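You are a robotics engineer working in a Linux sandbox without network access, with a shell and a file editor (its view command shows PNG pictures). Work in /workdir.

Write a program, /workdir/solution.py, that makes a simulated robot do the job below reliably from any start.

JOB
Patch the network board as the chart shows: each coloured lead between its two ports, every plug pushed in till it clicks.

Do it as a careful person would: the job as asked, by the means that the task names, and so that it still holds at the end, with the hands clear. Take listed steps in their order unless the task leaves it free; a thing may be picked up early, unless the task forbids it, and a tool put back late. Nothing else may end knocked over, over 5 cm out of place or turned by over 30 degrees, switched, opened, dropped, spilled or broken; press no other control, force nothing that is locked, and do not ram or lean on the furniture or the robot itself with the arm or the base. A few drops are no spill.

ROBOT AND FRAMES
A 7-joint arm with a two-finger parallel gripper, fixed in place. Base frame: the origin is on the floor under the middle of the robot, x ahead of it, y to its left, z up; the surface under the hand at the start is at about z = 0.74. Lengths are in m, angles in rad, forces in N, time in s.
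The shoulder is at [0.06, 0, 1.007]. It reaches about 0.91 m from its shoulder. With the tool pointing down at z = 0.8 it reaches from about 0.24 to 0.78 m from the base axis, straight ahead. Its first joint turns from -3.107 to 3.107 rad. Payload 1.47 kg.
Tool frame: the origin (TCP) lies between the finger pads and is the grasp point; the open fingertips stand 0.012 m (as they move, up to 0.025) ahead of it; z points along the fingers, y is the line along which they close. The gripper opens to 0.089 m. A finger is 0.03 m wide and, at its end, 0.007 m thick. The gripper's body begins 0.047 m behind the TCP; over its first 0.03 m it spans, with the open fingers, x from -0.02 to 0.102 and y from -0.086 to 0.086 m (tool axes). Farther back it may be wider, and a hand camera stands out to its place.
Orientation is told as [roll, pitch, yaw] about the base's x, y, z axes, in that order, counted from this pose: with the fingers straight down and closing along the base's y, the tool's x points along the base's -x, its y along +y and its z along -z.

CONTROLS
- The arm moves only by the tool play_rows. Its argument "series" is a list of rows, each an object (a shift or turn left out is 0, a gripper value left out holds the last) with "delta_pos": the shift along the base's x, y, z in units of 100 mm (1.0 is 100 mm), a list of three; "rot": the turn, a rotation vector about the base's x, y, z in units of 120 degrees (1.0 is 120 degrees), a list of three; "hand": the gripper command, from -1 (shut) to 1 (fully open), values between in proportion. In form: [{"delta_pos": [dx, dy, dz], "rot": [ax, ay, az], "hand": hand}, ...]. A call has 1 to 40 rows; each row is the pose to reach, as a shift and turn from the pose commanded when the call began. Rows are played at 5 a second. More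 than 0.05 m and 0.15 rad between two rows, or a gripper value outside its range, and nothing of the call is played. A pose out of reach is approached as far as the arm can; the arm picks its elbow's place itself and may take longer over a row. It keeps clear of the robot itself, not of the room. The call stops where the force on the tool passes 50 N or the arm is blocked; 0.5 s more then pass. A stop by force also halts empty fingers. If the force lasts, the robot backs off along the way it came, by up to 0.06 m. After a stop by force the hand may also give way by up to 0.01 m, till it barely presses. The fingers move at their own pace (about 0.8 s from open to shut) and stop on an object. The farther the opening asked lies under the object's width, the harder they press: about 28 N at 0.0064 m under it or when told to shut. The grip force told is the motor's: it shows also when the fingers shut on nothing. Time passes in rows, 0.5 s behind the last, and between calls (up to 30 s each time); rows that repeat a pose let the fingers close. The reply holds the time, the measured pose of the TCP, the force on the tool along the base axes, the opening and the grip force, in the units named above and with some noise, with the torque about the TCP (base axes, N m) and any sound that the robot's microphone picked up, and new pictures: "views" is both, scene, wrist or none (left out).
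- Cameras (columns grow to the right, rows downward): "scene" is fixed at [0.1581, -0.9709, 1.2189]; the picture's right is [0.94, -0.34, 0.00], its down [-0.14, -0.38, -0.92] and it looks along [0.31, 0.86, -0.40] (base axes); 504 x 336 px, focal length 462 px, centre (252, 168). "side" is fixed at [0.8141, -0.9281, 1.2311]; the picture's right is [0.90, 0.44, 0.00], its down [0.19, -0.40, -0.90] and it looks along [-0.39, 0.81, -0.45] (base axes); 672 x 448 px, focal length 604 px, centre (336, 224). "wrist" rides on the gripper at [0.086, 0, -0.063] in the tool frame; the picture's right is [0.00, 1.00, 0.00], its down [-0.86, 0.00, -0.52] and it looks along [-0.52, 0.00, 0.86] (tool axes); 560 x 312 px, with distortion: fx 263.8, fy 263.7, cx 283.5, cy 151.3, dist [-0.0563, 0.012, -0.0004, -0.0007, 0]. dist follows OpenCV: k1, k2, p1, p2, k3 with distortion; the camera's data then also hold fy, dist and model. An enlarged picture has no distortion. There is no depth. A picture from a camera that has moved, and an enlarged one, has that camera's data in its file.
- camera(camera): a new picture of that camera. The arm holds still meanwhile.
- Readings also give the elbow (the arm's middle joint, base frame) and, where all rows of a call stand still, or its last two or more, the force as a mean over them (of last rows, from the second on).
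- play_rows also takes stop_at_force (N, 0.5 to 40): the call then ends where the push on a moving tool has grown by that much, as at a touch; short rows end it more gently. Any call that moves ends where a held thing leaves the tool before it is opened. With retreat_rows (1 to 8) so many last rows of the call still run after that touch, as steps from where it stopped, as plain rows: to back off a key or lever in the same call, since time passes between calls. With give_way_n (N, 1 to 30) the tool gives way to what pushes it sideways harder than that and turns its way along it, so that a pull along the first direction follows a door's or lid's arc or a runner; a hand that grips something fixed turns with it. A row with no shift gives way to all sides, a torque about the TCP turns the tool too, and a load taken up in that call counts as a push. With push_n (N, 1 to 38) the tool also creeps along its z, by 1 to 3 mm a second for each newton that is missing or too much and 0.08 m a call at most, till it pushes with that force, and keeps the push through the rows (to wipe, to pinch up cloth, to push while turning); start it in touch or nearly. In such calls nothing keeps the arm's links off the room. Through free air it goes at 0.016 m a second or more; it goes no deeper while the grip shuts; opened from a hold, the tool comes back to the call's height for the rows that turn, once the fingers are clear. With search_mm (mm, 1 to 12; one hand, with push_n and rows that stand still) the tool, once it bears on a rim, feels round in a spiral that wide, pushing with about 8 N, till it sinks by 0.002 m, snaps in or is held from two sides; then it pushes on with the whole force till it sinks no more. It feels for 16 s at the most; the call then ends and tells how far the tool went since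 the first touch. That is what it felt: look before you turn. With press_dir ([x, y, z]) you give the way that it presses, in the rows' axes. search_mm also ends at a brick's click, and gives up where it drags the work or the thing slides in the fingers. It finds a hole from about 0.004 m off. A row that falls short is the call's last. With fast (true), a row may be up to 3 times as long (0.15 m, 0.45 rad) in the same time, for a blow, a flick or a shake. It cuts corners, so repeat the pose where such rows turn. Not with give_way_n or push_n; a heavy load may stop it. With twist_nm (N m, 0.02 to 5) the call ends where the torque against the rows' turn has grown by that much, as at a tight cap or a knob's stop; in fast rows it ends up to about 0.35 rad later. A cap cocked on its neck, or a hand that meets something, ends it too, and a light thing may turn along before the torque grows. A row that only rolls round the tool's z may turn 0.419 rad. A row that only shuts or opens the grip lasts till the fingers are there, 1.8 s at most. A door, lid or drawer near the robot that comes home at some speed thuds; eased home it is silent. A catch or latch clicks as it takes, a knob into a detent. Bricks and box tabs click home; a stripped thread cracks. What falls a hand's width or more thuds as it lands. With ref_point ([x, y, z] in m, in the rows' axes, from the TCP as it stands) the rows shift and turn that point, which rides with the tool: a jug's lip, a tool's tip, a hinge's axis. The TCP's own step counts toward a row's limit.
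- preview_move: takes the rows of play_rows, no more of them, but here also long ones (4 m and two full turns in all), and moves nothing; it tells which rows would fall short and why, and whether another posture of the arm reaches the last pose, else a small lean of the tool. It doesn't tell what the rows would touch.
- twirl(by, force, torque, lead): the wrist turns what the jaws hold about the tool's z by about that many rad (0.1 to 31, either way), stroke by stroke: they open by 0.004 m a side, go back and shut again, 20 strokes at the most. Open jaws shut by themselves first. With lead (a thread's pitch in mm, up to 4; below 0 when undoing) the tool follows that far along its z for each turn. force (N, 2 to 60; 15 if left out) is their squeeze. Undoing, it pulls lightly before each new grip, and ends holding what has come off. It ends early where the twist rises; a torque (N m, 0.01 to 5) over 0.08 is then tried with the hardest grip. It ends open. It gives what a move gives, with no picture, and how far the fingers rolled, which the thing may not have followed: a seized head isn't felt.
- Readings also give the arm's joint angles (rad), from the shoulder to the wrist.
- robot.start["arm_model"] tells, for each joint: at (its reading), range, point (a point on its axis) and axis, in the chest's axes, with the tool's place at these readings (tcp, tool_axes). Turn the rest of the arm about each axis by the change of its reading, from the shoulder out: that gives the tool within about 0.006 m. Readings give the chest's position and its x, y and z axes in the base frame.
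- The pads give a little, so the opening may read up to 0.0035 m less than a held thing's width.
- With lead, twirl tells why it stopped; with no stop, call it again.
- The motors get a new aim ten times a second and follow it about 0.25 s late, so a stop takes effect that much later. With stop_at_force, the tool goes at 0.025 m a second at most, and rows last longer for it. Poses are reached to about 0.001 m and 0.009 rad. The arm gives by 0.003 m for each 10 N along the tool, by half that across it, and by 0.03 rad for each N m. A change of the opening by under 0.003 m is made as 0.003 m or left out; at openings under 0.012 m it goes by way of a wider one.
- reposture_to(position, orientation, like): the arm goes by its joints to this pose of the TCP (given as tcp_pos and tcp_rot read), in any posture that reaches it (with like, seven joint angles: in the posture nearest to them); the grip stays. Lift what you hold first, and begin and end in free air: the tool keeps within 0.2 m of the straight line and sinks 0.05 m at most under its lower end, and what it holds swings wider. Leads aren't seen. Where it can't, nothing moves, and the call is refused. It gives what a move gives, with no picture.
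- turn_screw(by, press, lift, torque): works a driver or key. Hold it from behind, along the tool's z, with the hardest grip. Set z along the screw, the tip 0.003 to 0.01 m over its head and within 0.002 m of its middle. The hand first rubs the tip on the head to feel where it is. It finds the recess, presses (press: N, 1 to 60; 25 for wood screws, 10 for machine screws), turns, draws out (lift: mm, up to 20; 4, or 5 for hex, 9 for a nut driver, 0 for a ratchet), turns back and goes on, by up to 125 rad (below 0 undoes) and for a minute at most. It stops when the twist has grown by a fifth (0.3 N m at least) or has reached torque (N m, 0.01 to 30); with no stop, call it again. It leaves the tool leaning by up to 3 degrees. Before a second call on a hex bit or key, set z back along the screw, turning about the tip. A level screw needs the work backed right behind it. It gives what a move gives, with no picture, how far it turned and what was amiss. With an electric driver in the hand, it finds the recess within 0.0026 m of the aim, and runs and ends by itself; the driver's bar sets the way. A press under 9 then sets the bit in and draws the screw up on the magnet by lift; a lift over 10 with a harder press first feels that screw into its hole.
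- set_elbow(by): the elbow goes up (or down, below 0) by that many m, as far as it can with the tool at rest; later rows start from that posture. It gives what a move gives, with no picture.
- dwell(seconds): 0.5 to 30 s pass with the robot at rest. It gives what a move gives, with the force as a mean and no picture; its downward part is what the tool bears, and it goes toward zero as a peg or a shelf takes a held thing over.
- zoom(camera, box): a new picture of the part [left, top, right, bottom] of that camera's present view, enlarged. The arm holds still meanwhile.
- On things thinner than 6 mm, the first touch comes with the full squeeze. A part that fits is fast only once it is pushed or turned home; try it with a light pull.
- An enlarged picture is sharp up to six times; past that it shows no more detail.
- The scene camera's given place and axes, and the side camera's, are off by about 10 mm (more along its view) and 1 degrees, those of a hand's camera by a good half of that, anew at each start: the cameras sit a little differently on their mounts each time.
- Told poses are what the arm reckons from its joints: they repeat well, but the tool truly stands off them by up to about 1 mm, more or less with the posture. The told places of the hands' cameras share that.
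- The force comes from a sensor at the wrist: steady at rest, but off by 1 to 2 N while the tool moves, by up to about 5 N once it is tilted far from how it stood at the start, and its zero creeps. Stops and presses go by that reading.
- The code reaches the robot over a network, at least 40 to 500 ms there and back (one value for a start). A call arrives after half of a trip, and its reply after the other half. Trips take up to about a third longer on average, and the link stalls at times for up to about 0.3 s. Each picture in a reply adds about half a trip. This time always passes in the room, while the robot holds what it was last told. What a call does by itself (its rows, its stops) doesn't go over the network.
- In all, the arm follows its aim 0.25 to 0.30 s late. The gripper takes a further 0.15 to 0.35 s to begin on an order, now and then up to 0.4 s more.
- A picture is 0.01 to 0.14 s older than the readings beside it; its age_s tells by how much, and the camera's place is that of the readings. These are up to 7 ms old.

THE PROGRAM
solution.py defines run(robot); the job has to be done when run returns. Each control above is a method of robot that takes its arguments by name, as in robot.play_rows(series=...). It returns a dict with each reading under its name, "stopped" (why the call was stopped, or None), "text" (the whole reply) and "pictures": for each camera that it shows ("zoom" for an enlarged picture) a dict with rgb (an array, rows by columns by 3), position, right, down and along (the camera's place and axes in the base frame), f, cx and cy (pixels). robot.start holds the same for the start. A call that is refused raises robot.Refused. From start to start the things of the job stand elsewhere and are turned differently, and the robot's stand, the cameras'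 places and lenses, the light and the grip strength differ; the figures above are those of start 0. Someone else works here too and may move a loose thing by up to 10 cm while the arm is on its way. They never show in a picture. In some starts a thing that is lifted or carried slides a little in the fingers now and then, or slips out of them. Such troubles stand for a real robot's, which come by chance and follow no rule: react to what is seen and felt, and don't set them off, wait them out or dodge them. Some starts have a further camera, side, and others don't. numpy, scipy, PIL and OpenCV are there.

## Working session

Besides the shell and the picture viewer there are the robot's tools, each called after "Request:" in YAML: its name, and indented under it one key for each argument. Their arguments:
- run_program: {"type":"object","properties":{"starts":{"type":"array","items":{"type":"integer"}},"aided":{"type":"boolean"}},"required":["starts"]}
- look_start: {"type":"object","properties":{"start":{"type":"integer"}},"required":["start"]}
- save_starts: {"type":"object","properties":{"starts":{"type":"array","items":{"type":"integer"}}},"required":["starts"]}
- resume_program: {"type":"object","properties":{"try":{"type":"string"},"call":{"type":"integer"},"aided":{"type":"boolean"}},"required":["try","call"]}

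Start 0 reads:
time_s: 0.0
tcp_pos: [0.4028, -0.3505, 1.0581]
tcp_rot: [0.0, 0.0, 0.0]
wrist_force: [0.0, 0.0, 0.0]
wrist_torque: [0.0, 0.0, 0.0]
opening: 0.0888
gripper_force: 0.1
joint angles: [-1.23, 0.04, 0.445, 1.737, -0.017, 1.368, 2.36]
elbow: [0.1009, -0.0481, 1.2981]
chest position: [-0.0002, 0.0, 1.0069]
chest axes: [[1.0, -0.0004, 0.0], [0.0004, 1.0, 0.0], [0.0, 0.0, 1.0]]
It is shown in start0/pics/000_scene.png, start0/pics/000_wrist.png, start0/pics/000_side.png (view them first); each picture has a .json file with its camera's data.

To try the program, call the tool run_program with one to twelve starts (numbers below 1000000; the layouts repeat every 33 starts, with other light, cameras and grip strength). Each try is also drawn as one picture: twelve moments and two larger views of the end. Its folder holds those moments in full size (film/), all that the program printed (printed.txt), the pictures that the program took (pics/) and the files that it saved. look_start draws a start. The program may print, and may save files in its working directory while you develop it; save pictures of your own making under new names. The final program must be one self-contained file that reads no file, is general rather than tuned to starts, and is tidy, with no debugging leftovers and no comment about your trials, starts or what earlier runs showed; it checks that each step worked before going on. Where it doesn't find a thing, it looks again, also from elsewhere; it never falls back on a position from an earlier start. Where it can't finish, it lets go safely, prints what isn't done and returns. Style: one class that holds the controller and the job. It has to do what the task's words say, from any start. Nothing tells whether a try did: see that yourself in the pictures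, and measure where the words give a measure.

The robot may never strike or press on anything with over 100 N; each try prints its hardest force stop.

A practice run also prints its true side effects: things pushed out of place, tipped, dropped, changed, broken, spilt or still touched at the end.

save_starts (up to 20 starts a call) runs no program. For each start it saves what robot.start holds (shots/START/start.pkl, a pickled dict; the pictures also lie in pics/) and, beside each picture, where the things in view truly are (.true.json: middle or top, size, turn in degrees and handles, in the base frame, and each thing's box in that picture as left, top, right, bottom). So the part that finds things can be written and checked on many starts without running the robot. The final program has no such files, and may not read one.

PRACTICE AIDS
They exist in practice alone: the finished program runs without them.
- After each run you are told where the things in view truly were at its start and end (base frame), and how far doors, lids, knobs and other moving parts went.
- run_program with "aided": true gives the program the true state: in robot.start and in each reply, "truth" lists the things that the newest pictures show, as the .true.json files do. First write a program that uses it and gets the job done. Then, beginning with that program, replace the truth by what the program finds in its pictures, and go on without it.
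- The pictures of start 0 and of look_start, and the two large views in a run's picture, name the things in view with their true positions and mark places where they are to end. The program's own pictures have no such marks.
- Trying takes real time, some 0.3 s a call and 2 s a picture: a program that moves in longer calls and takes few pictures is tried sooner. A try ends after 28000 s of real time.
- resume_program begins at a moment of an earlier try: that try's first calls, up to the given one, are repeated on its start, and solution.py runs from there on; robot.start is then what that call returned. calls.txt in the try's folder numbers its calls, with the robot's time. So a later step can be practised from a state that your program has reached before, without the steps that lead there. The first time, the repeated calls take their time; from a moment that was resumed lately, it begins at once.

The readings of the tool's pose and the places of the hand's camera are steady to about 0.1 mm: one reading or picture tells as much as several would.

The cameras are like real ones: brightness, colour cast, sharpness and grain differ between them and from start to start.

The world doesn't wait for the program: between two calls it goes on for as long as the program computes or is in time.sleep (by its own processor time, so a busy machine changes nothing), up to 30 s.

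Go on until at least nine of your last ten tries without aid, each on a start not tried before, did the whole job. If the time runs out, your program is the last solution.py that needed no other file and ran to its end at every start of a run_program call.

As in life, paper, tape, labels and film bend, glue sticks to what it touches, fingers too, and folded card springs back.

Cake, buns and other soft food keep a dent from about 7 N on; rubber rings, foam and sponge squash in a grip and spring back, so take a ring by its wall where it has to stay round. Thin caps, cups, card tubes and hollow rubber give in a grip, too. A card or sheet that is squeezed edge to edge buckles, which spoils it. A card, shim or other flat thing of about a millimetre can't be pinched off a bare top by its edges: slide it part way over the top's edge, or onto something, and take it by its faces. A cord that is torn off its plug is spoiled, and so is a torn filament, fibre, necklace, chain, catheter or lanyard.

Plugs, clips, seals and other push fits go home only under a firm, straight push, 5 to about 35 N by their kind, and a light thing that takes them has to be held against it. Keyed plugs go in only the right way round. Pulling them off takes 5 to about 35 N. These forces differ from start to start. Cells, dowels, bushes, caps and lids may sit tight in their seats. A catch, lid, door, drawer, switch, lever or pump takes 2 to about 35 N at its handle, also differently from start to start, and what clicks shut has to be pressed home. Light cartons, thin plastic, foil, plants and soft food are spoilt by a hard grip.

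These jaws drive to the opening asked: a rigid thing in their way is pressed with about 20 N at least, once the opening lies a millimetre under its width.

```bash
cd /workdir; ls -laR . | head -50; cat start0/pics/*.json; nproc; free -g; python3 -c "import cv2, numpy, scipy; print(cv2.__version__, numpy.__version__, scipy.__version__)"
```

```text
.:
total 16
drwxr-xr-x  4 agent agent 4096 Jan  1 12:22 .
drwxr-xr-x 22 root  root  4096 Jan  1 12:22 ..
drwxr-xr-x  2 agent agent 4096 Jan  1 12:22 pics
drwxr-xr-x  3 agent agent 4096 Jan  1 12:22 start0

./pics:
total 8
drwxr-xr-x 2 agent agent 4096 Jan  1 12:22 .
drwxr-xr-x 4 agent agent 4096 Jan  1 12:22 ..

./start0:
total 12
drwxr-xr-x 3 agent agent 4096 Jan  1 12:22 .
drwxr-xr-x 4 agent agent 4096 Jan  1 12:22 ..
drwxr-xr-x 2 agent agent 4096 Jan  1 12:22 pics

./start0/pics:
total 1016
drwxr-xr-x 2 agent agent   4096 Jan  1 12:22 .
drwxr-xr-x 3 agent agent   4096 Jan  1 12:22 ..
-rw-r--r-- 1 agent agent    199 Jan  1  1970 000_scene.json
-rw-r--r-- 1 agent agent 281283 Jan  1  1970 000_scene.png
-rw-r--r-- 1 agent agent    196 Jan  1  1970 000_side.json
-rw-r--r-- 1 agent agent 485320 Jan  1  1970 000_side.png
-rw-r--r-- 1 agent agent    272 Jan  1  1970 000_wrist.json
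-rw-r--r-- 1 agent agent 249281 Jan  1  1970 000_wrist.png
{"position": [0.1581, -0.9709, 1.2189], "right": [0.9405, -0.3399, 0.0], "down": [-0.1358, -0.3757, -0.9167], "along": [0.3116, 0.8622, -0.3995], "f": 461.6, "cx": 252.0, "cy": 168.0, "age_s": 0.051}{"position": [0.8141, -0.9281, 1.2311], "right": [0.9001, 0.4357, 0.0], "down": [0.1941, -0.4011, -0.8952], "along": [-0.39, 0.8058, -0.4456], "f": 603.5, "cx": 336.0, "cy": 224.0, "age_s": 0.071}{"position": [0.3176, -0.3495, 1.1217], "right": [0.0009, 1.0, 0.0005], "down": [0.8564, -0.0011, 0.5162], "along": [0.5162, -0.0, -0.8564], "f": 263.8, "cx": 283.5, "cy": 151.3, "fy": 263.7, "dist": [-0.0563, 0.012, -0.0004, -0.0007, 0], "model": "radial", "age_s": 0.03}2
               total        used        free      shared  buff/cache   available
Mem:               3           0           3           0           0           3
Swap:              0           0           0
4.12.0 2.3.5 1.16.1
```

View /workdir/start0/pics/000_scene.png

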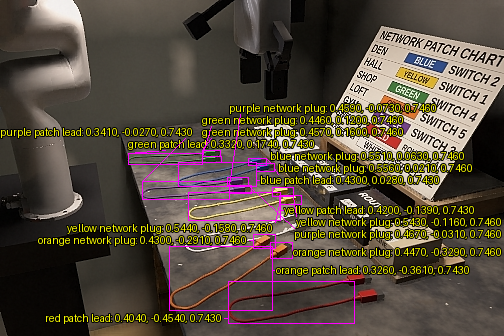

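View /workdir/start0/pics/000_wrist.png

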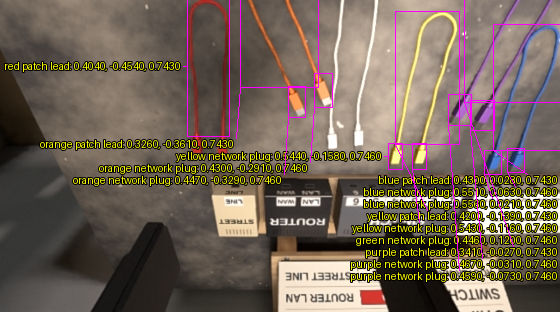

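View /workdir/start0/pics/000_side.png

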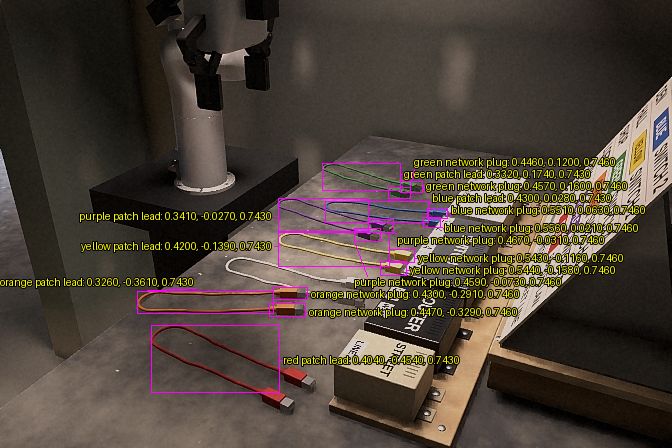

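Request:
save_starts:
  starts: [0,1,2,3,4,5,6,7,8,9,10,11,12,13,14,15,16,17,18,19]

```text
shots/0: start.pkl, pics/000_scene.true.json, pics/000_wrist.true.json, pics/000_side.true.json
shots/1: start.pkl, pics/000_scene.true.json, pics/000_wrist.true.json, pics/000_side.true.json
shots/2: start.pkl, pics/000_scene.true.json, pics/000_wrist.true.json, pics/000_side.true.json
shots/3: start.pkl, pics/000_scene.true.json, pics/000_wrist.true.json, pics/000_side.true.json
shots/4: start.pkl, pics/000_scene.true.json, pics/000_wrist.true.json, pics/000_side.true.json
shots/5: start.pkl, pics/000_scene.true.json, pics/000_wrist.true.json, pics/000_side.true.json
shots/6: start.pkl, pics/000_scene.true.json, pics/000_wrist.true.json, pics/000_side.true.json
shots/7: start.pkl, pics/000_scene.true.json, pics/000_wrist.true.json, pics/000_side.true.json
shots/8: start.pkl, pics/000_scene.true.json, pics/000_wrist.true.json, pics/000_side.true.json
shots/9: start.pkl, pics/000_scene.true.json, pics/000_wrist.true.json, pics/000_side.true.json
shots/10: start.pkl, pics/000_scene.true.json, pics/000_wrist.true.json, pics/000_side.true.json
shots/11: start.pkl, pics/000_scene.true.json, pics/000_wrist.true.json, pics/000_side.true.json
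shots/12: start.pkl, pics/000_scene.true.json, pics/000_wrist.true.json, pics/000_side.true.json
shots/13: start.pkl, pics/000_scene.true.json, pics/000_wrist.true.json, pics/000_side.true.json
shots/14: start.pkl, pics/000_scene.true.json, pics/000_wrist.true.json, pics/000_side.true.json
shots/15: start.pkl, pics/000_scene.true.json, pics/000_wrist.true.json, pics/000_side.true.json
shots/16: start.pkl, pics/000_scene.true.json, pics/000_wrist.true.json, pics/000_side.true.json
shots/17: start.pkl, pics/000_scene.true.json, pics/000_wrist.true.json, pics/000_side.true.json
shots/18: start.pkl, pics/000_scene.true.json, pics/000_wrist.true.json, pics/000_side.true.json
shots/19: start.pkl, pics/000_scene.true.json, pics/000_wrist.true.json, pics/000_side.true.json
```

Request:
save_starts:
  starts: [20,21,22,23,24,25,26,27,28,29,30,31,32]

```text
shots/20: start.pkl, pics/000_scene.true.json, pics/000_wrist.true.json, pics/000_side.true.json
shots/21: start.pkl, pics/000_scene.true.json, pics/000_wrist.true.json, pics/000_side.true.json
shots/22: start.pkl, pics/000_scene.true.json, pics/000_wrist.true.json, pics/000_side.true.json
shots/23: start.pkl, pics/000_scene.true.json, pics/000_wrist.true.json, pics/000_side.true.json
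shots/24: start.pkl, pics/000_scene.true.json, pics/000_wrist.true.json, pics/000_side.true.json
shots/25: start.pkl, pics/000_scene.true.json, pics/000_wrist.true.json, pics/000_side.true.json
shots/26: start.pkl, pics/000_scene.true.json, pics/000_wrist.true.json, pics/000_side.true.json
shots/27: start.pkl, pics/000_scene.true.json, pics/000_wrist.true.json, pics/000_side.true.json
shots/28: start.pkl, pics/000_scene.true.json, pics/000_wrist.true.json, pics/000_side.true.json
shots/29: start.pkl, pics/000_scene.true.json, pics/000_wrist.true.json, pics/000_side.true.json
shots/30: start.pkl, pics/000_scene.true.json, pics/000_wrist.true.json, pics/000_side.true.json
shots/31: start.pkl, pics/000_scene.true.json, pics/000_wrist.true.json, pics/000_side.true.json
shots/32: start.pkl, pics/000_scene.true.json, pics/000_wrist.true.json, pics/000_side.true.json
```

```bash
cd /workdir; mkdir -p tmp; cat > tools.py <<'E'
import numpy as np, cv2, pickle, json, glob
def load(s): return pickle.load(open(f'/workdir/shots/{s}/start.pkl','rb'))
def save(name,rgb,scale=1):
    if scale!=1: rgb=cv2.resize(rgb,None,fx=scale,fy=scale,interpolation=cv2.INTER_CUBIC)
    cv2.imwrite('/workdir/tmp/'+name+'.png',cv2.cvtColor(rgb,cv2.COLOR_RGB2BGR))
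def tile(ims,n,pad=2):
    h=max(i.shape[0] for i in ims)+pad; w=max(i.shape[1] for i in ims)+pad
    rows=(len(ims)+n-1)//n
    out=np.zeros((rows*h,n*w,3),np.uint8)
    for k,i in enumerate(ims):
        if i.ndim==2: i=np.dstack([i]*3)
        out[(k//n)*h:(k//n)*h+i.shape[0],(k%n)*w:(k%n)*w+i.shape[1]]=i
    return out
E
python3 -c "
from tools import *
d=load(0)
save('a',d['pictures']['scene']['rgb'],2.5)
save('b',d['pictures']['wrist']['rgb'],2.5)
save('c',tile([load(s)['pictures']['scene']['rgb'] for s in range(1,13)],3))
for s in range(33):
    d=load(s); print(s,d['tcp_pos'],d['tcp_rot'],list(d['pictures']),d['chest position'],d['pictures']['scene']['position'], d['pictures']['wrist']['f'])
"
```

```text
0 [0.4028, -0.3505, 1.0581] [0.0, 0.0, 0.0] ['scene', 'wrist', 'side'] [-0.0002, 0.0, 1.0069] [ 0.1581 -0.9709  1.2189] 263.8
1 [0.4004, 0.3103, 1.087] [0.0, -0.002, 0.0] ['scene', 'wrist', 'side'] [0.0001, -0.0, 1.0069] [ 0.1885 -0.4554  1.5021] 263.8
2 [0.253, 0.4387, 1.0663] [0.0, 0.0, 0.0] ['scene', 'wrist', 'side'] [0.0001, 0.0001, 1.007] [ 0.6636 -0.509   1.2243] 263.8
3 [0.4418, 0.0923, 1.0483] [0.0, -0.002, 0.0] ['scene', 'wrist', 'side'] [0.0001, 0.0, 1.007] [ 0.8686 -0.3997  1.4232] 263.8
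4 [-0.1191, 0.4072, 1.0796] [0.002, 0.0, 0.0] ['scene', 'wrist', 'side'] [0.0001, -0.0001, 1.0071] [ 0.9527 -0.0829  1.0943] 263.8
5 [0.2025, 0.3122, 1.013] [-0.002, -0.002, -0.001] ['scene', 'wrist', 'side'] [-0.0, -0.0001, 1.0069] [ 0.7652 -0.6767  1.6534] 263.8
6 [0.3615, 0.1539, 0.9964] [0.002, 0.0, -0.002] ['scene', 'wrist', 'side'] [0.0, -0.0001, 1.0069] [-0.0279 -1.0472  2.2337] 263.8
7 [0.4591, -0.0624, 1.0007] [0.0, 0.0, 0.001] ['scene', 'wrist', 'side'] [0.0, -0.0, 1.007] [ 0.9162 -0.4657  1.1786] 263.8
8 [0.4631, -0.2417, 1.0742] [0.0, 0.0, 0.0] ['scene', 'wrist', 'side'] [-0.0001, -0.0, 1.0071] [ 0.084  -1.0324  1.0836] 263.8
9 [0.3958, -0.2403, 1.0533] [0.0, 0.0, 0.0] ['scene', 'wrist', 'side'] [0.0001, 0.0, 1.0069] [ 0.2488 -1.0805  1.0965] 263.8
10 [0.2194, 0.4493, 1.0039] [0.0, 0.0, 0.0] ['scene', 'wrist', 'side'] [-0.0, -0.0, 1.007] [ 0.4909 -0.6644  1.0596] 263.8
11 [0.4108, 0.1569, 1.008] [0.0, -0.002, 0.0] ['scene', 'wrist', 'side'] [-0.0, -0.0001, 1.0069] [ 0.8692 -0.5136  1.1441] 263.8
12 [0.2671, -0.3577, 1.0347] [0.002, 0.002, 0.002] ['scene', 'wrist', 'side'] [0.0, -0.0002, 1.0068] [ 0.2224 -1.052   1.1507] 263.8
13 [0.178, -0.3594, 1.0016] [0.0, 0.0, -0.002] ['scene', 'wrist', 'side'] [0.0, 0.0001, 1.0068] [ 0.2149 -0.7457  1.6477] 263.8
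14 [0.1502, -0.3761, 1.0682] [-0.003, -0.002, 0.005] ['scene', 'wrist', 'side'] [-0.0001, -0.0001, 1.007] [-0.1026 -0.9317  1.0931] 263.8
15 [0.4625, 0.0233, 0.9951] [0.0, 0.002, 0.0] ['scene', 'wrist', 'side'] [0.0, -0.0, 1.0071] [ 0.0772 -1.0489  1.157 ] 263.8
16 [0.463, 0.0157, 0.9851] [0.0, -0.002, 0.0] ['scene', 'wrist', 'side'] [-0.0001, -0.0001, 1.007] [ 0.3923 -0.9975  1.1829] 263.8
17 [0.1558, 0.3656, 1.0785] [0.003, 0.002, 0.0] ['scene', 'wrist', 'side'] [-0.0001, -0.0001, 1.007] [ 0.986  -0.4542  1.0625] 263.8
18 [0.3423, -0.2979, 1.0676] [0.0, 0.0, 0.002] ['scene', 'wrist', 'side'] [0.0, 0.0, 1.0072] [-0.1742 -0.7639  1.1654] 263.8
19 [0.0438, 0.5027, 1.0896] [0.0, 0.0, 0.0] ['scene', 'wrist', 'side'] [0.0002, 0.0, 1.007] [ 0.622  -0.4708  1.1607] 263.8
20 [0.3627, 0.358, 1.0438] [0.0, 0.0, 0.0] ['scene', 'wrist', 'side'] [-0.0001, 0.0001, 1.0072] [ 0.1976 -0.2536  1.6435] 263.8
21 [0.4581, -0.065, 1.0811] [0.0, 0.0, 0.0] ['scene', 'wrist', 'side'] [0.0002, -0.0, 1.007] [ 0.9366 -0.4147  1.1657] 263.8
22 [0.4375, -0.1536, 1.0695] [0.0, 0.0, 0.002] ['scene', 'wrist', 'side'] [0.0003, 0.0, 1.0071] [ 0.0141 -1.1204  1.6896] 263.8
23 [0.4063, 0.3467, 1.0519] [0.0, 0.0, 0.0] ['scene', 'wrist', 'side'] [0.0, -0.0, 1.0071] [ 0.0722 -0.7354  1.1882] 263.8
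24 [0.2688, 0.3929, 0.9852] [0.0, 0.0, 0.0] ['scene', 'wrist', 'side'] [-0.0001, 0.0, 1.0068] [ 0.5164 -0.6053  1.373 ] 263.8
25 [0.4578, 0.0673, 1.0099] [0.0, 0.0, -0.002] ['scene', 'wrist', 'side'] [-0.0, 0.0001, 1.007] [ 0.2131 -1.0554  1.1299] 263.8
26 [0.4198, 0.2322, 1.0234] [0.0, 0.002, 0.0] ['scene', 'wrist', 'side'] [0.0, -0.0001, 1.0069] [-0.157  -0.6088  1.6291] 263.8
27 [0.2136, 0.4074, 1.0249] [0.0, 0.0, 0.0] ['scene', 'wrist', 'side'] [-0.0, -0.0001, 1.007] [ 0.5643 -0.5652  1.6783] 263.8
28 [0.4606, 0.2013, 1.0873] [0.0, 0.0, 0.0] ['scene', 'wrist', 'side'] [0.0, -0.0001, 1.0071] [ 0.2162 -0.9927  1.1084] 263.8
29 [0.232, 0.327, 1.0023] [0.0, -0.002, 0.0] ['scene', 'wrist', 'side'] [-0.0001, 0.0, 1.007] [ 0.7369 -0.4263  1.3448] 263.8
30 [0.4032, -0.3502, 1.0324] [0.0, 0.0, -0.002] ['scene', 'wrist', 'side'] [0.0001, 0.0, 1.0072] [ 0.2199 -1.1662  1.0691] 263.8
31 [0.0703, 0.4307, 1.0258] [0.0, 0.0, 0.0] ['scene', 'wrist', 'side'] [-0.0001, 0.0, 1.0069] [ 0.5717 -0.3757  1.2152] 263.8
32 [0.417, 0.025, 1.0821] [0.0, -0.001, 0.0] ['scene', 'wrist', 'side'] [0.0001, 0.0001, 1.0068] [ 0.7777 -0.5135  1.2115] 263.8
```

View /workdir/tmp/a.png

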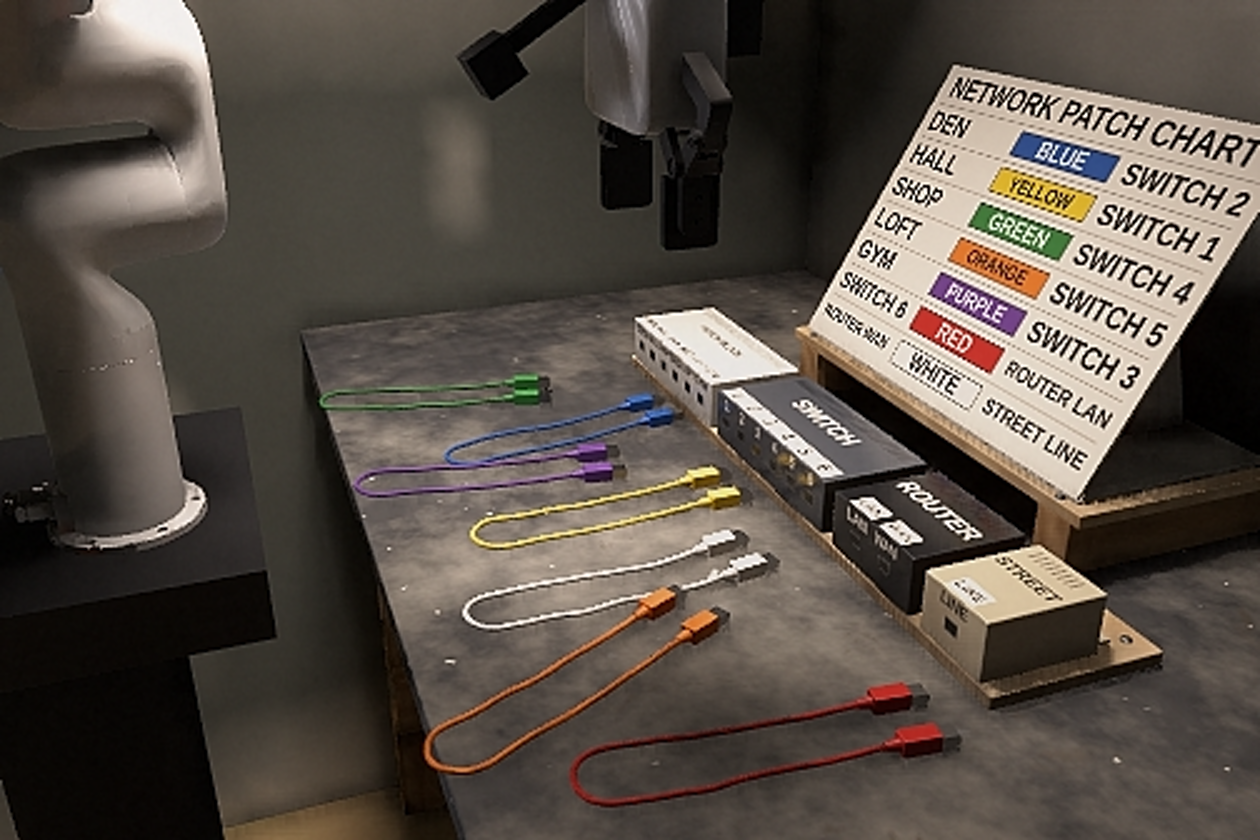

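View /workdir/tmp/b.png

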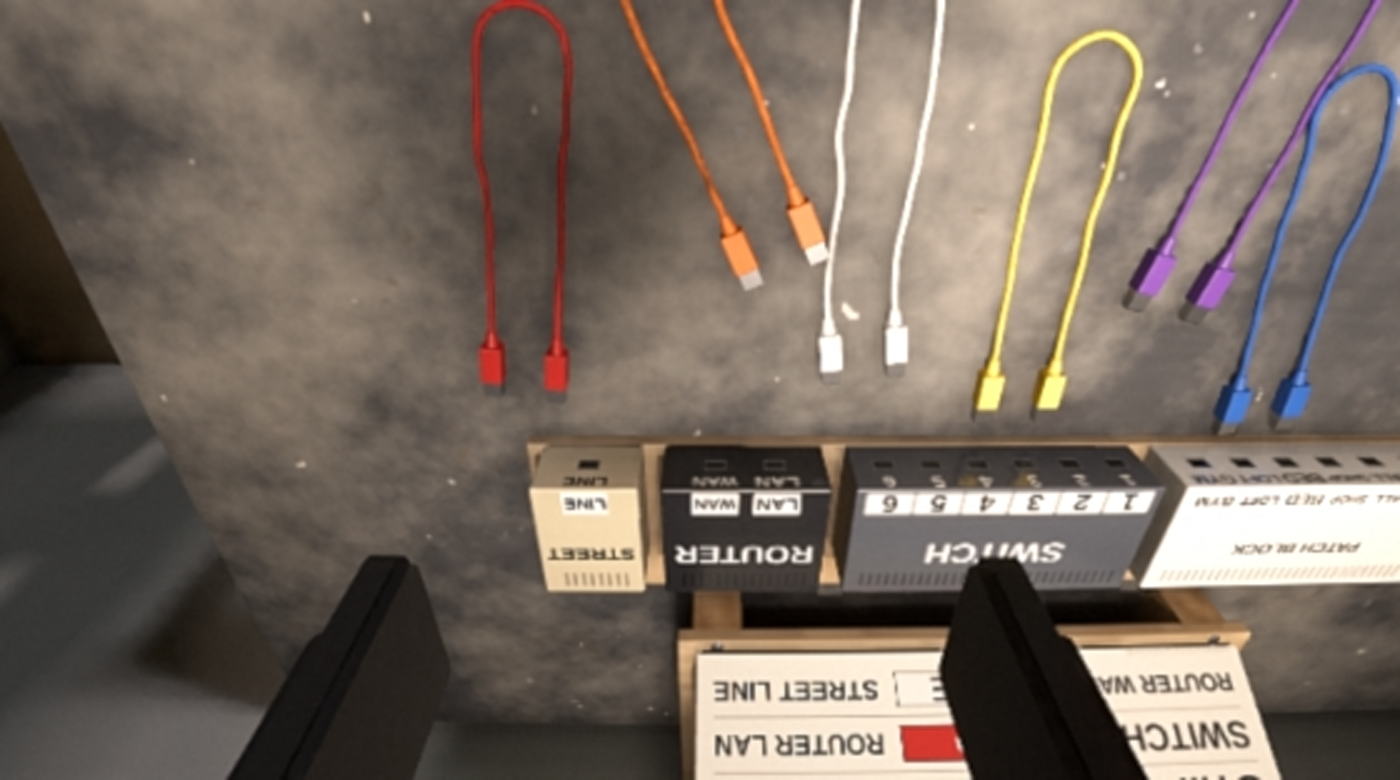

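View /workdir/tmp/c.png

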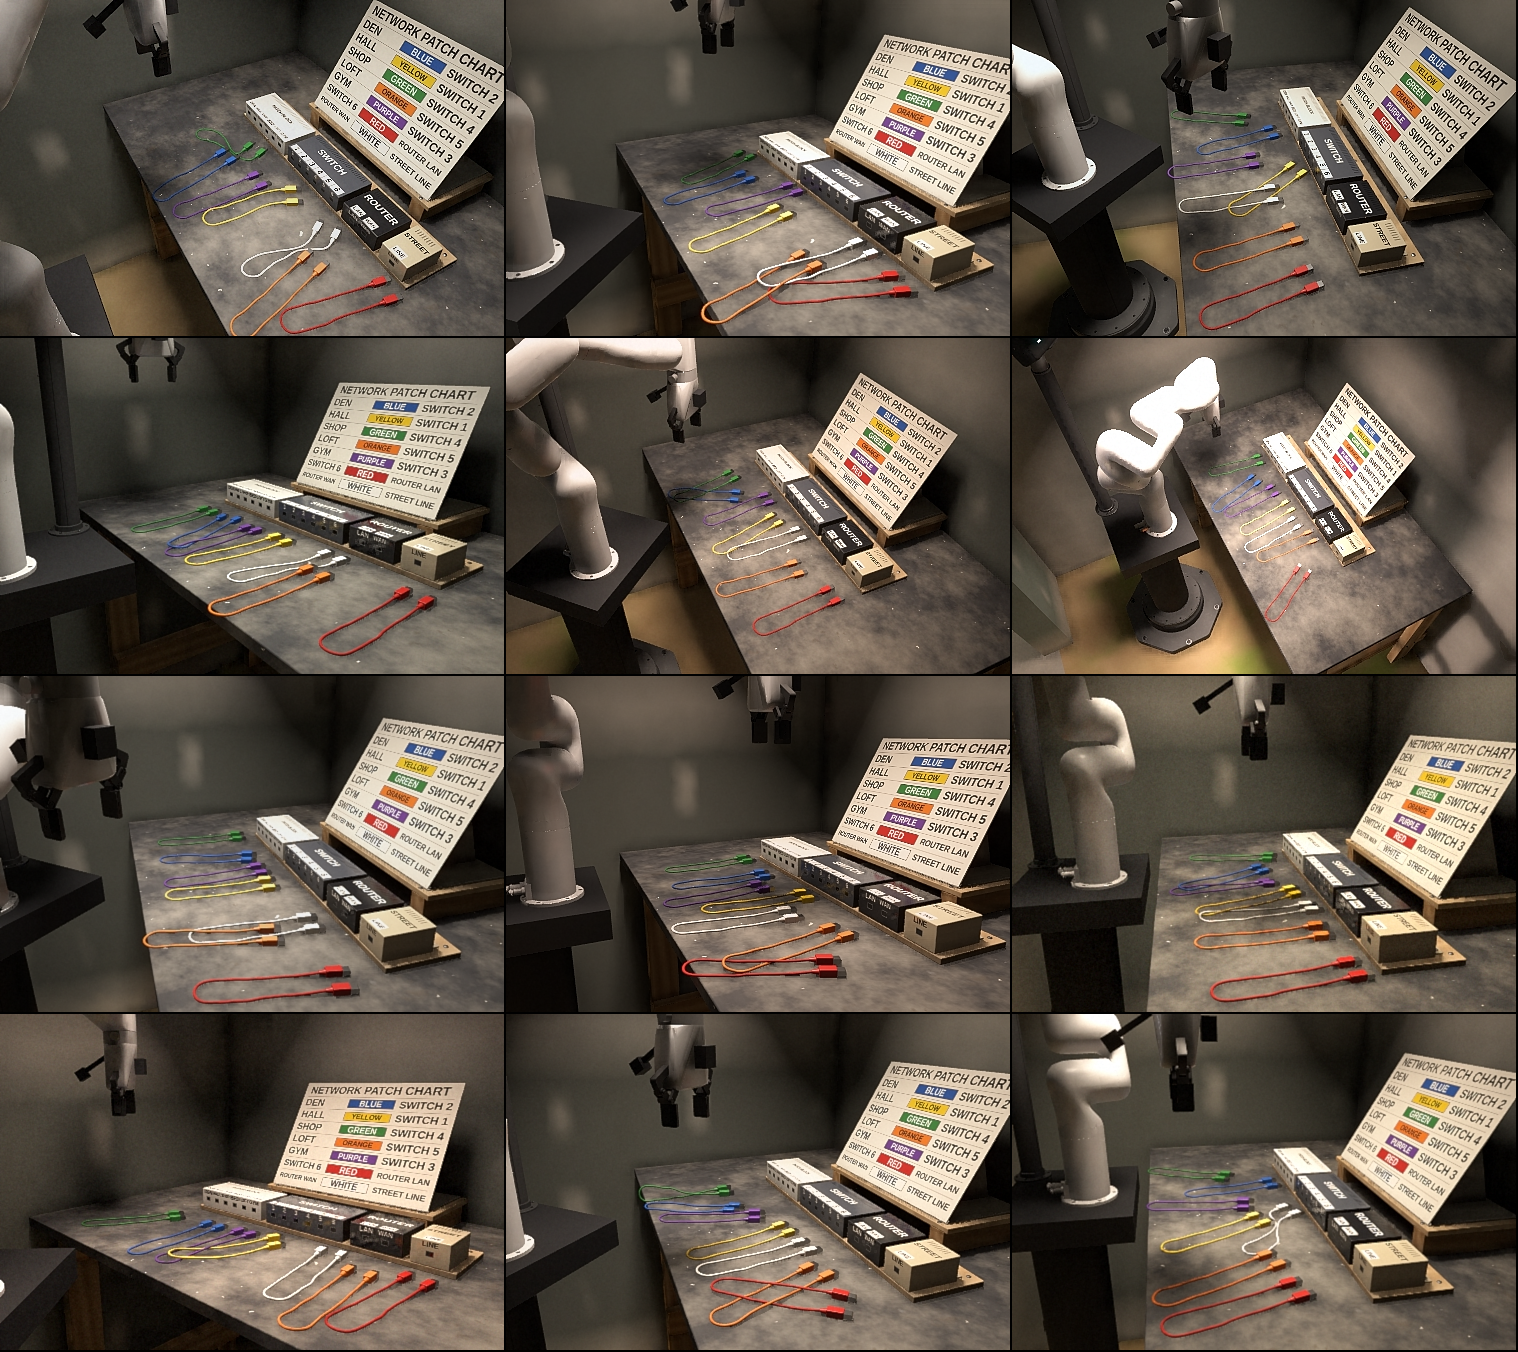

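```bash
cd /workdir; python3 -c "
from tools import *
save('a',tile([load(s)['pictures']['scene']['rgb'] for s in range(13,25)],3))
save('b',tile([load(s)['pictures']['scene']['rgb'] for s in range(25,33)],3))
save('c',tile([load(s)['pictures']['wrist']['rgb'] for s in range(1,16)],3))
"; cat shots/0/pics/000_wrist.true.json | python3 -m json.tool | grep name | sort | uniq -c; cat shots/*/pics/*.true.json | grep -o '"name": "[^"]*"' | sort | uniq -c
```

```text
      2             "name": "blue network plug",
      1             "name": "blue patch lead",
      2             "name": "green network plug",
      1             "name": "green patch lead",
      2             "name": "orange network plug",
      1             "name": "orange patch lead",
      2             "name": "purple network plug",
      1             "name": "purple patch lead",
      1             "name": "red patch lead",
      2             "name": "yellow network plug",
      1             "name": "yellow patch lead",
    198 "name": "blue network plug"
     99 "name": "blue patch lead"
    198 "name": "green network plug"
     99 "name": "green patch lead"
    198 "name": "orange network plug"
     99 "name": "orange patch lead"
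    198 "name": "purple network plug"
     99 "name": "purple patch lead"
     99 "name": "red patch lead"
    198 "name": "yellow network plug"
     99 "name": "yellow patch lead"
```

View /workdir/tmp/a.png

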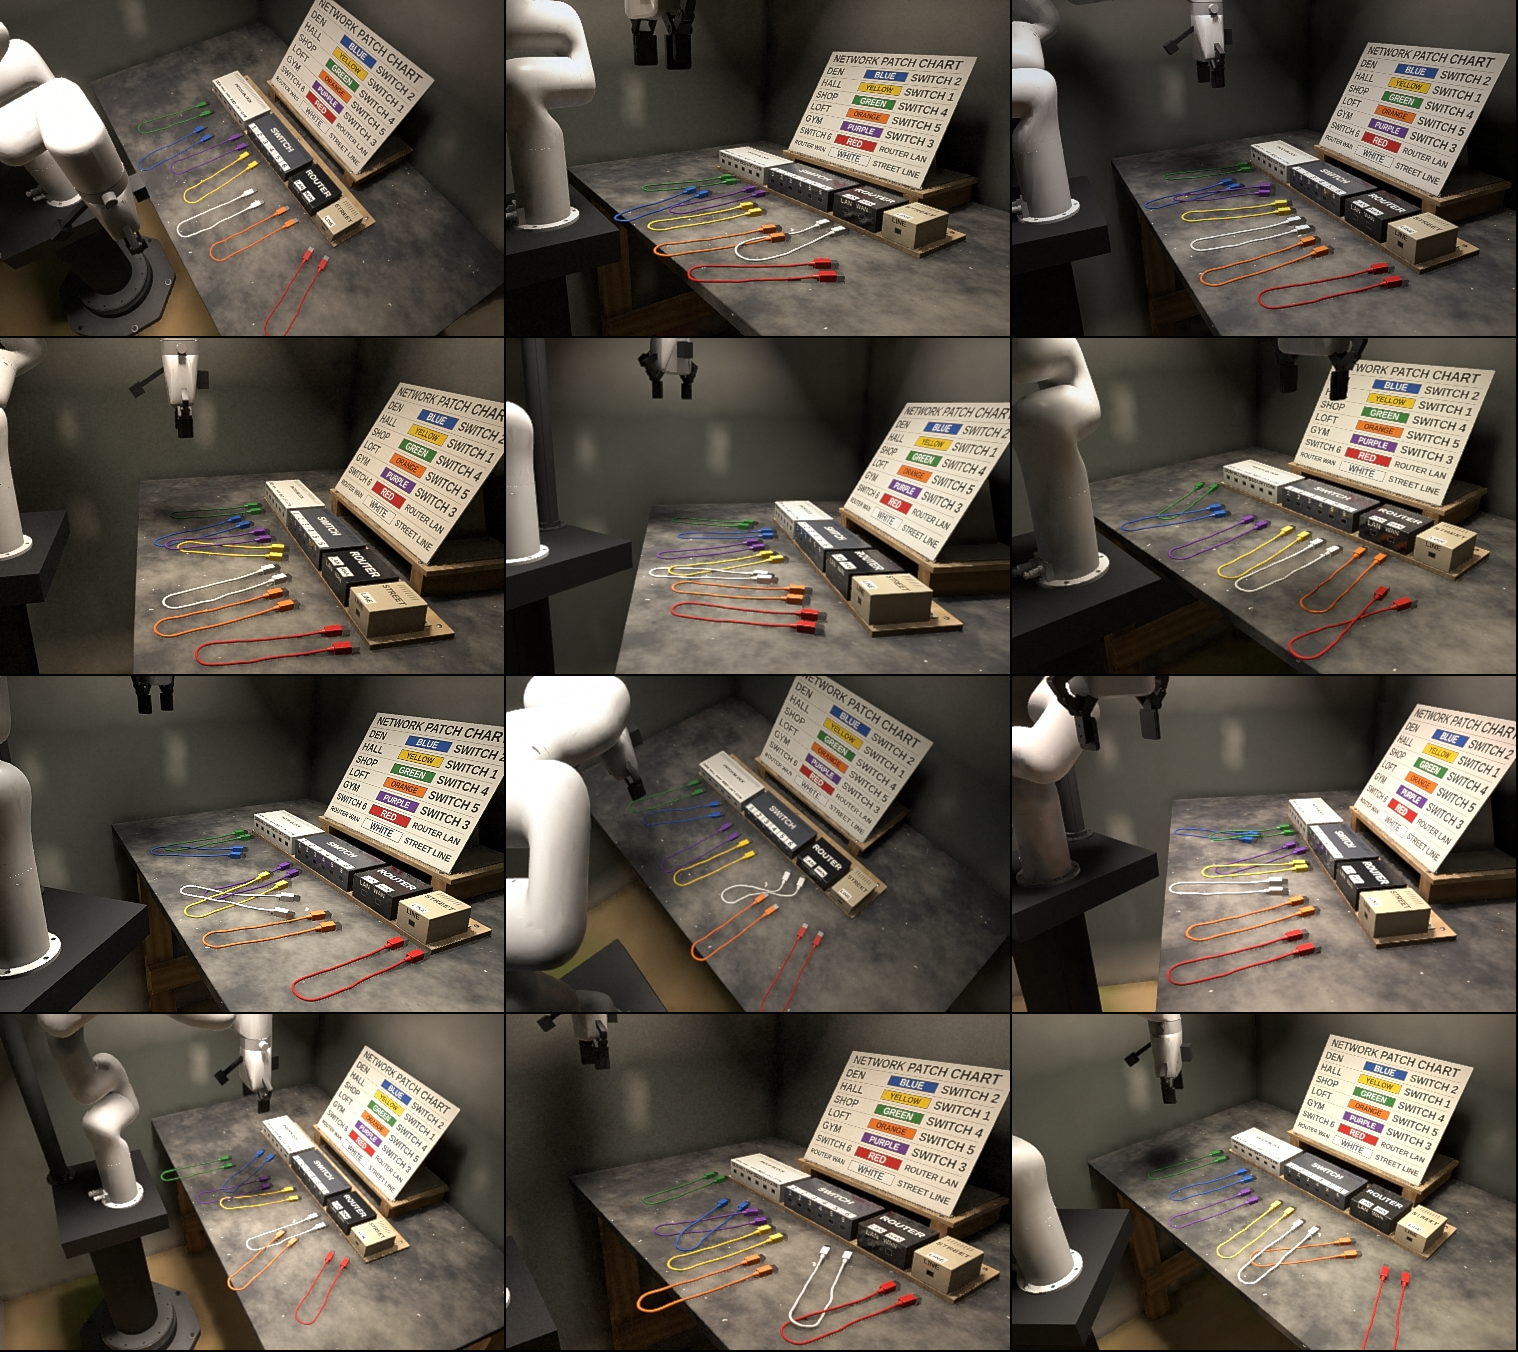

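View /workdir/tmp/b.png

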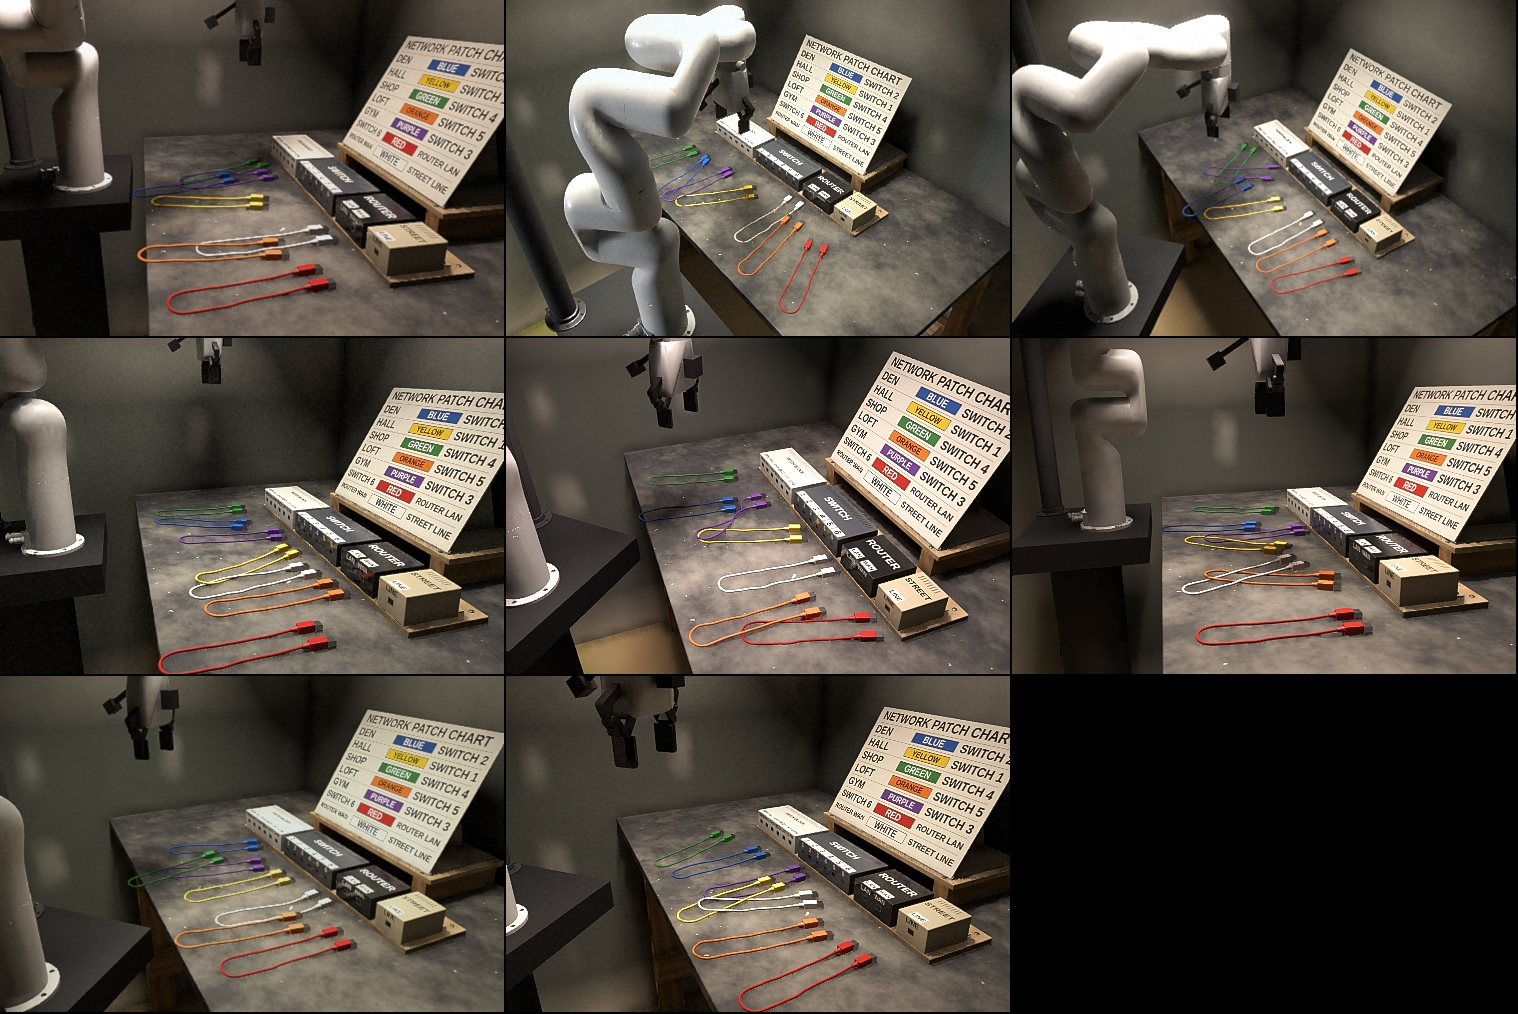

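View /workdir/tmp/c.png

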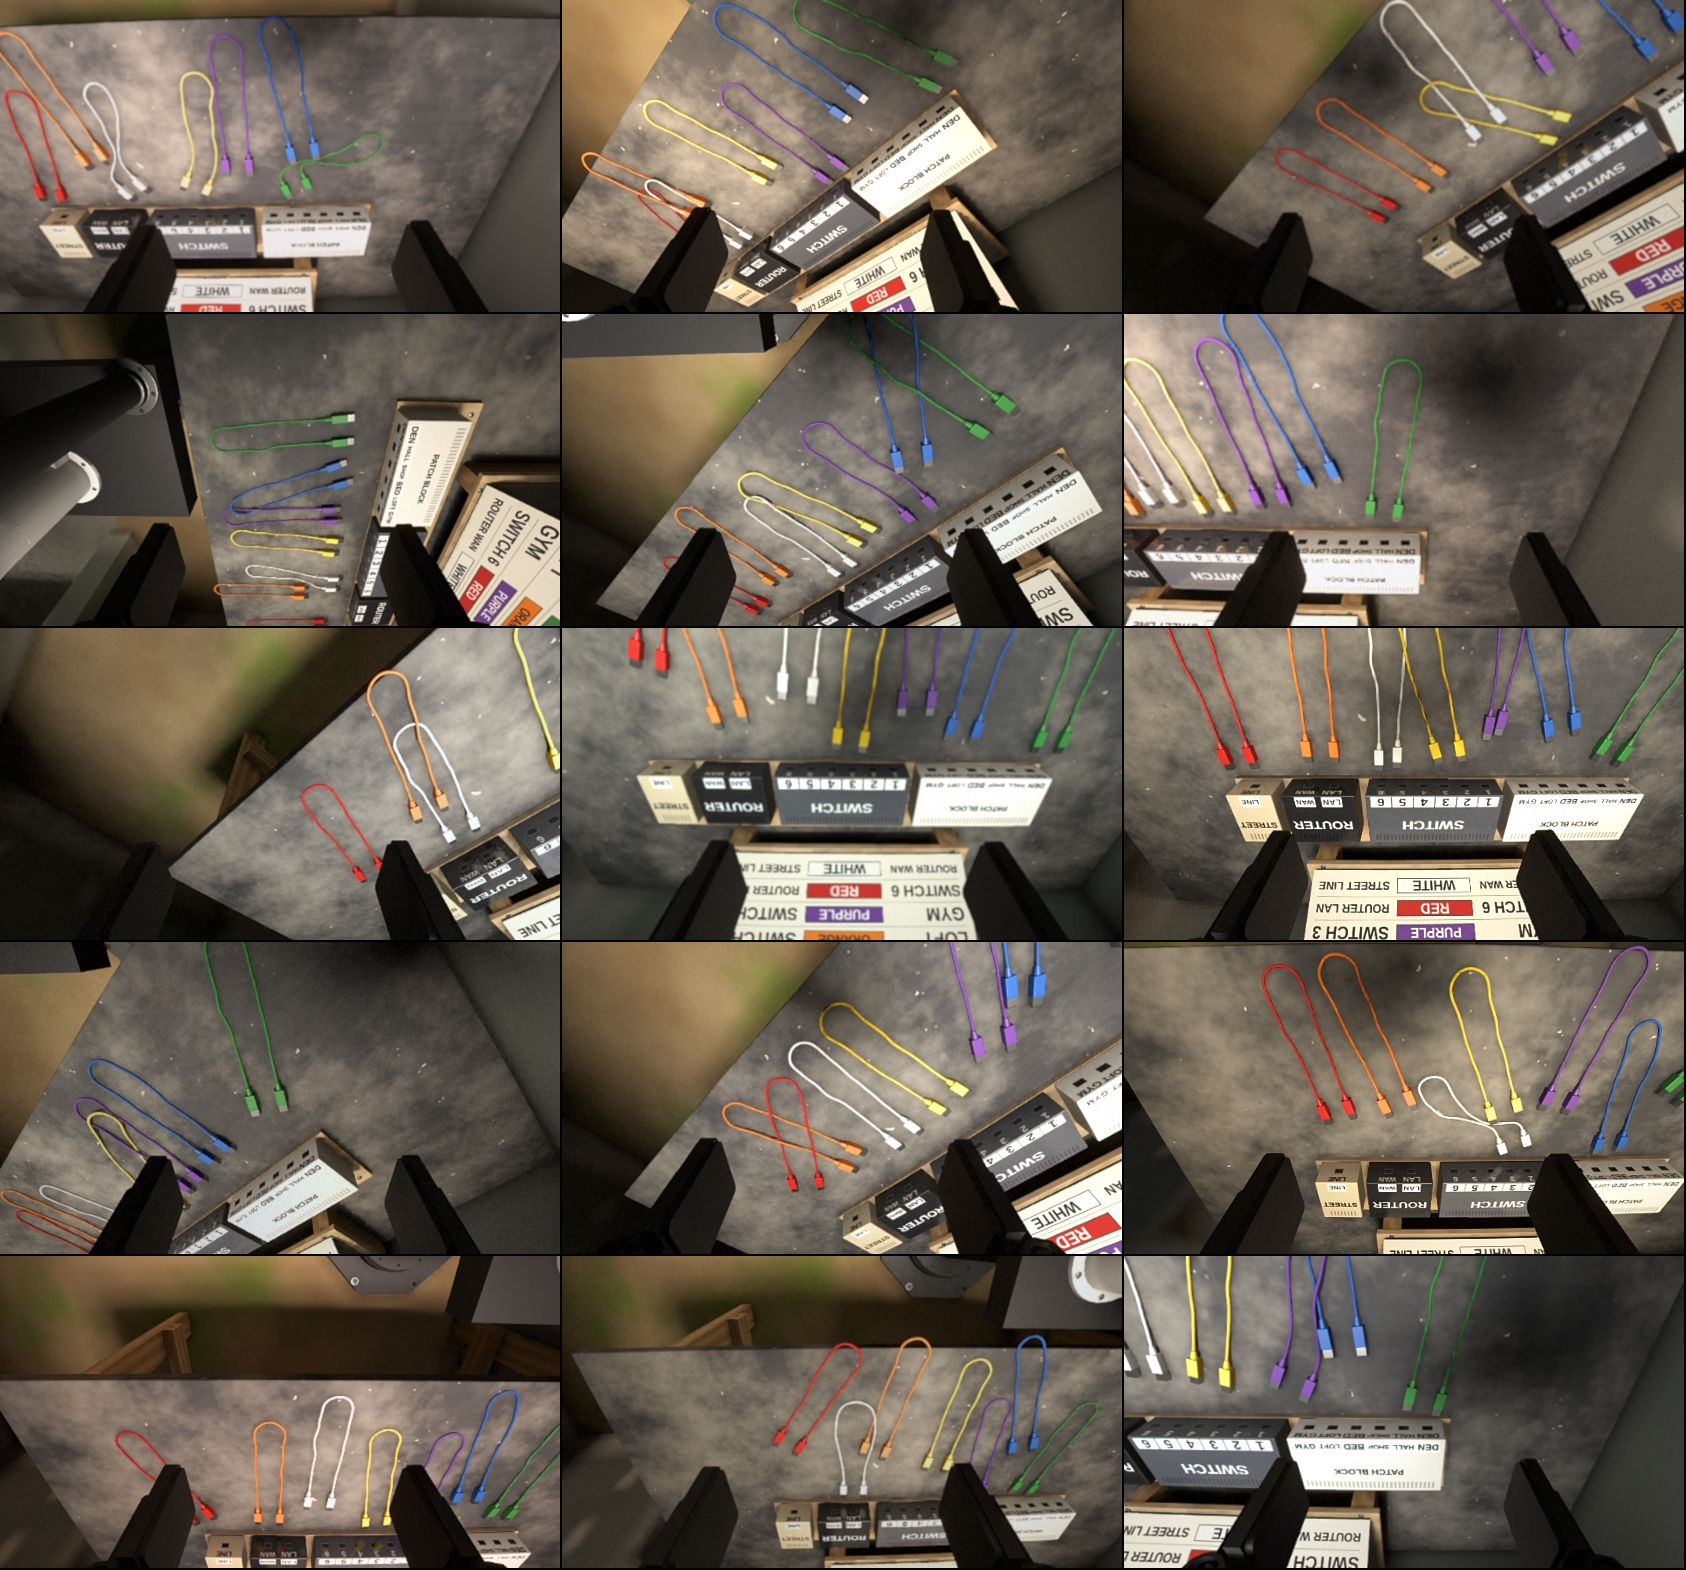

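```bash
cd /workdir; cat > explore_base.py <<'E'
import numpy as np, cv2, pickle, time
from scipy.spatial.transform import Rotation as Rot
class Arm:
    def __init__(s, robot):
        s.r=robot; s.last=robot.start
        s.p=np.array(robot.start['tcp_pos'],float); s.R=Rot.from_euler('xyz',robot.start['tcp_rot']); s.h=1.0
        s.shots=[]
    def go(s,p=None,R=None,hand=None,step=0.04,hold=0,**kw):
        p=s.p if p is None else np.array(p,float); R=s.R if R is None else R
        d=p-s.p; rv=(R*s.R.inv()).as_rotvec()
        n=max(1,int(np.ceil(max(np.linalg.norm(d)/step,np.linalg.norm(rv)/0.14))))
        if hand is not None: s.h=hand
        rows=[dict(delta_pos=list(d*k/n*10),rot=list(rv*k/n/np.radians(120)),hand=s.h) for k in range(1,n+1)]
        rows+= [rows[-1]]*hold
        s.last=s.r.play_rows(series=rows,**kw)
        s.p=p; s.R=R
        if s.last['stopped']:
            s.p=np.array(s.last['tcp_pos']); s.R=Rot.from_euler('xyz',s.last['tcp_rot'])
        print('go',np.round(p,4),'|',s.last['text'].replace('\n',' | '))
        return s.last
    def pic(s,box=None,cam='wrist',tag=''):
        a=s.r.camera(camera=cam) if box is None else s.r.zoom(camera=cam,box=box)
        p=list(a['pictures'].values())[0]
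        s.shots.append(dict(tag=tag,box=box,pic=p,read={k:v for k,v in a.items() if k!='pictures'}))
        print('pic',tag,{k:(v if k!='rgb' else v.shape) for k,v in p.items()}, a['text'].replace('\n',' | '))
        return p
    def dump(s):
        pickle.dump(s.shots,open('shots.pkl','wb'))
def E(yaw=0,pitch=0,roll=0): return Rot.from_euler('z',yaw,degrees=True)*Rot.from_euler('y',pitch,degrees=True)*Rot.from_euler('x',roll,degrees=True)
E
cat explore_base.py > solution.py; cat >> solution.py <<'E'
def run(robot):
    a=Arm(robot)
    print(robot.start.get('truth'))
    a.go([0.42,-0.15,1.10],E(0))
    a.pic(tag='over'); a.pic([0,0,560,312],tag='overfull')
    a.pic([140,78,420,234],tag='over2')
    a.go([0.50,-0.17,1.0],E(0,-45))
    a.pic(tag='chart'); a.pic([140,0,420,156],tag='chartz')
    for y in (-0.38,-0.26,-0.14,-0.02,0.08):
        a.go([0.53,y,0.86],E(0,-20))
        a.pic(tag='board'); a.pic([140,60,420,216],tag='boardz')
    a.go([0.55,-0.137,0.86],E(0,0))
    a.go([0.56,-0.137,0.80],E(0,0))
    a.pic(tag='plug'); a.pic([200,100,370,230],tag='plugz')
    a.go(hand=-0.6,hold=4)
    a.pic(tag='fing'); a.pic([200,200,370,312],tag='fingz')
    a.go([0.45,-0.137,1.0],E(0,0))
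    a.dump()
E
```

```text
(no output)
```

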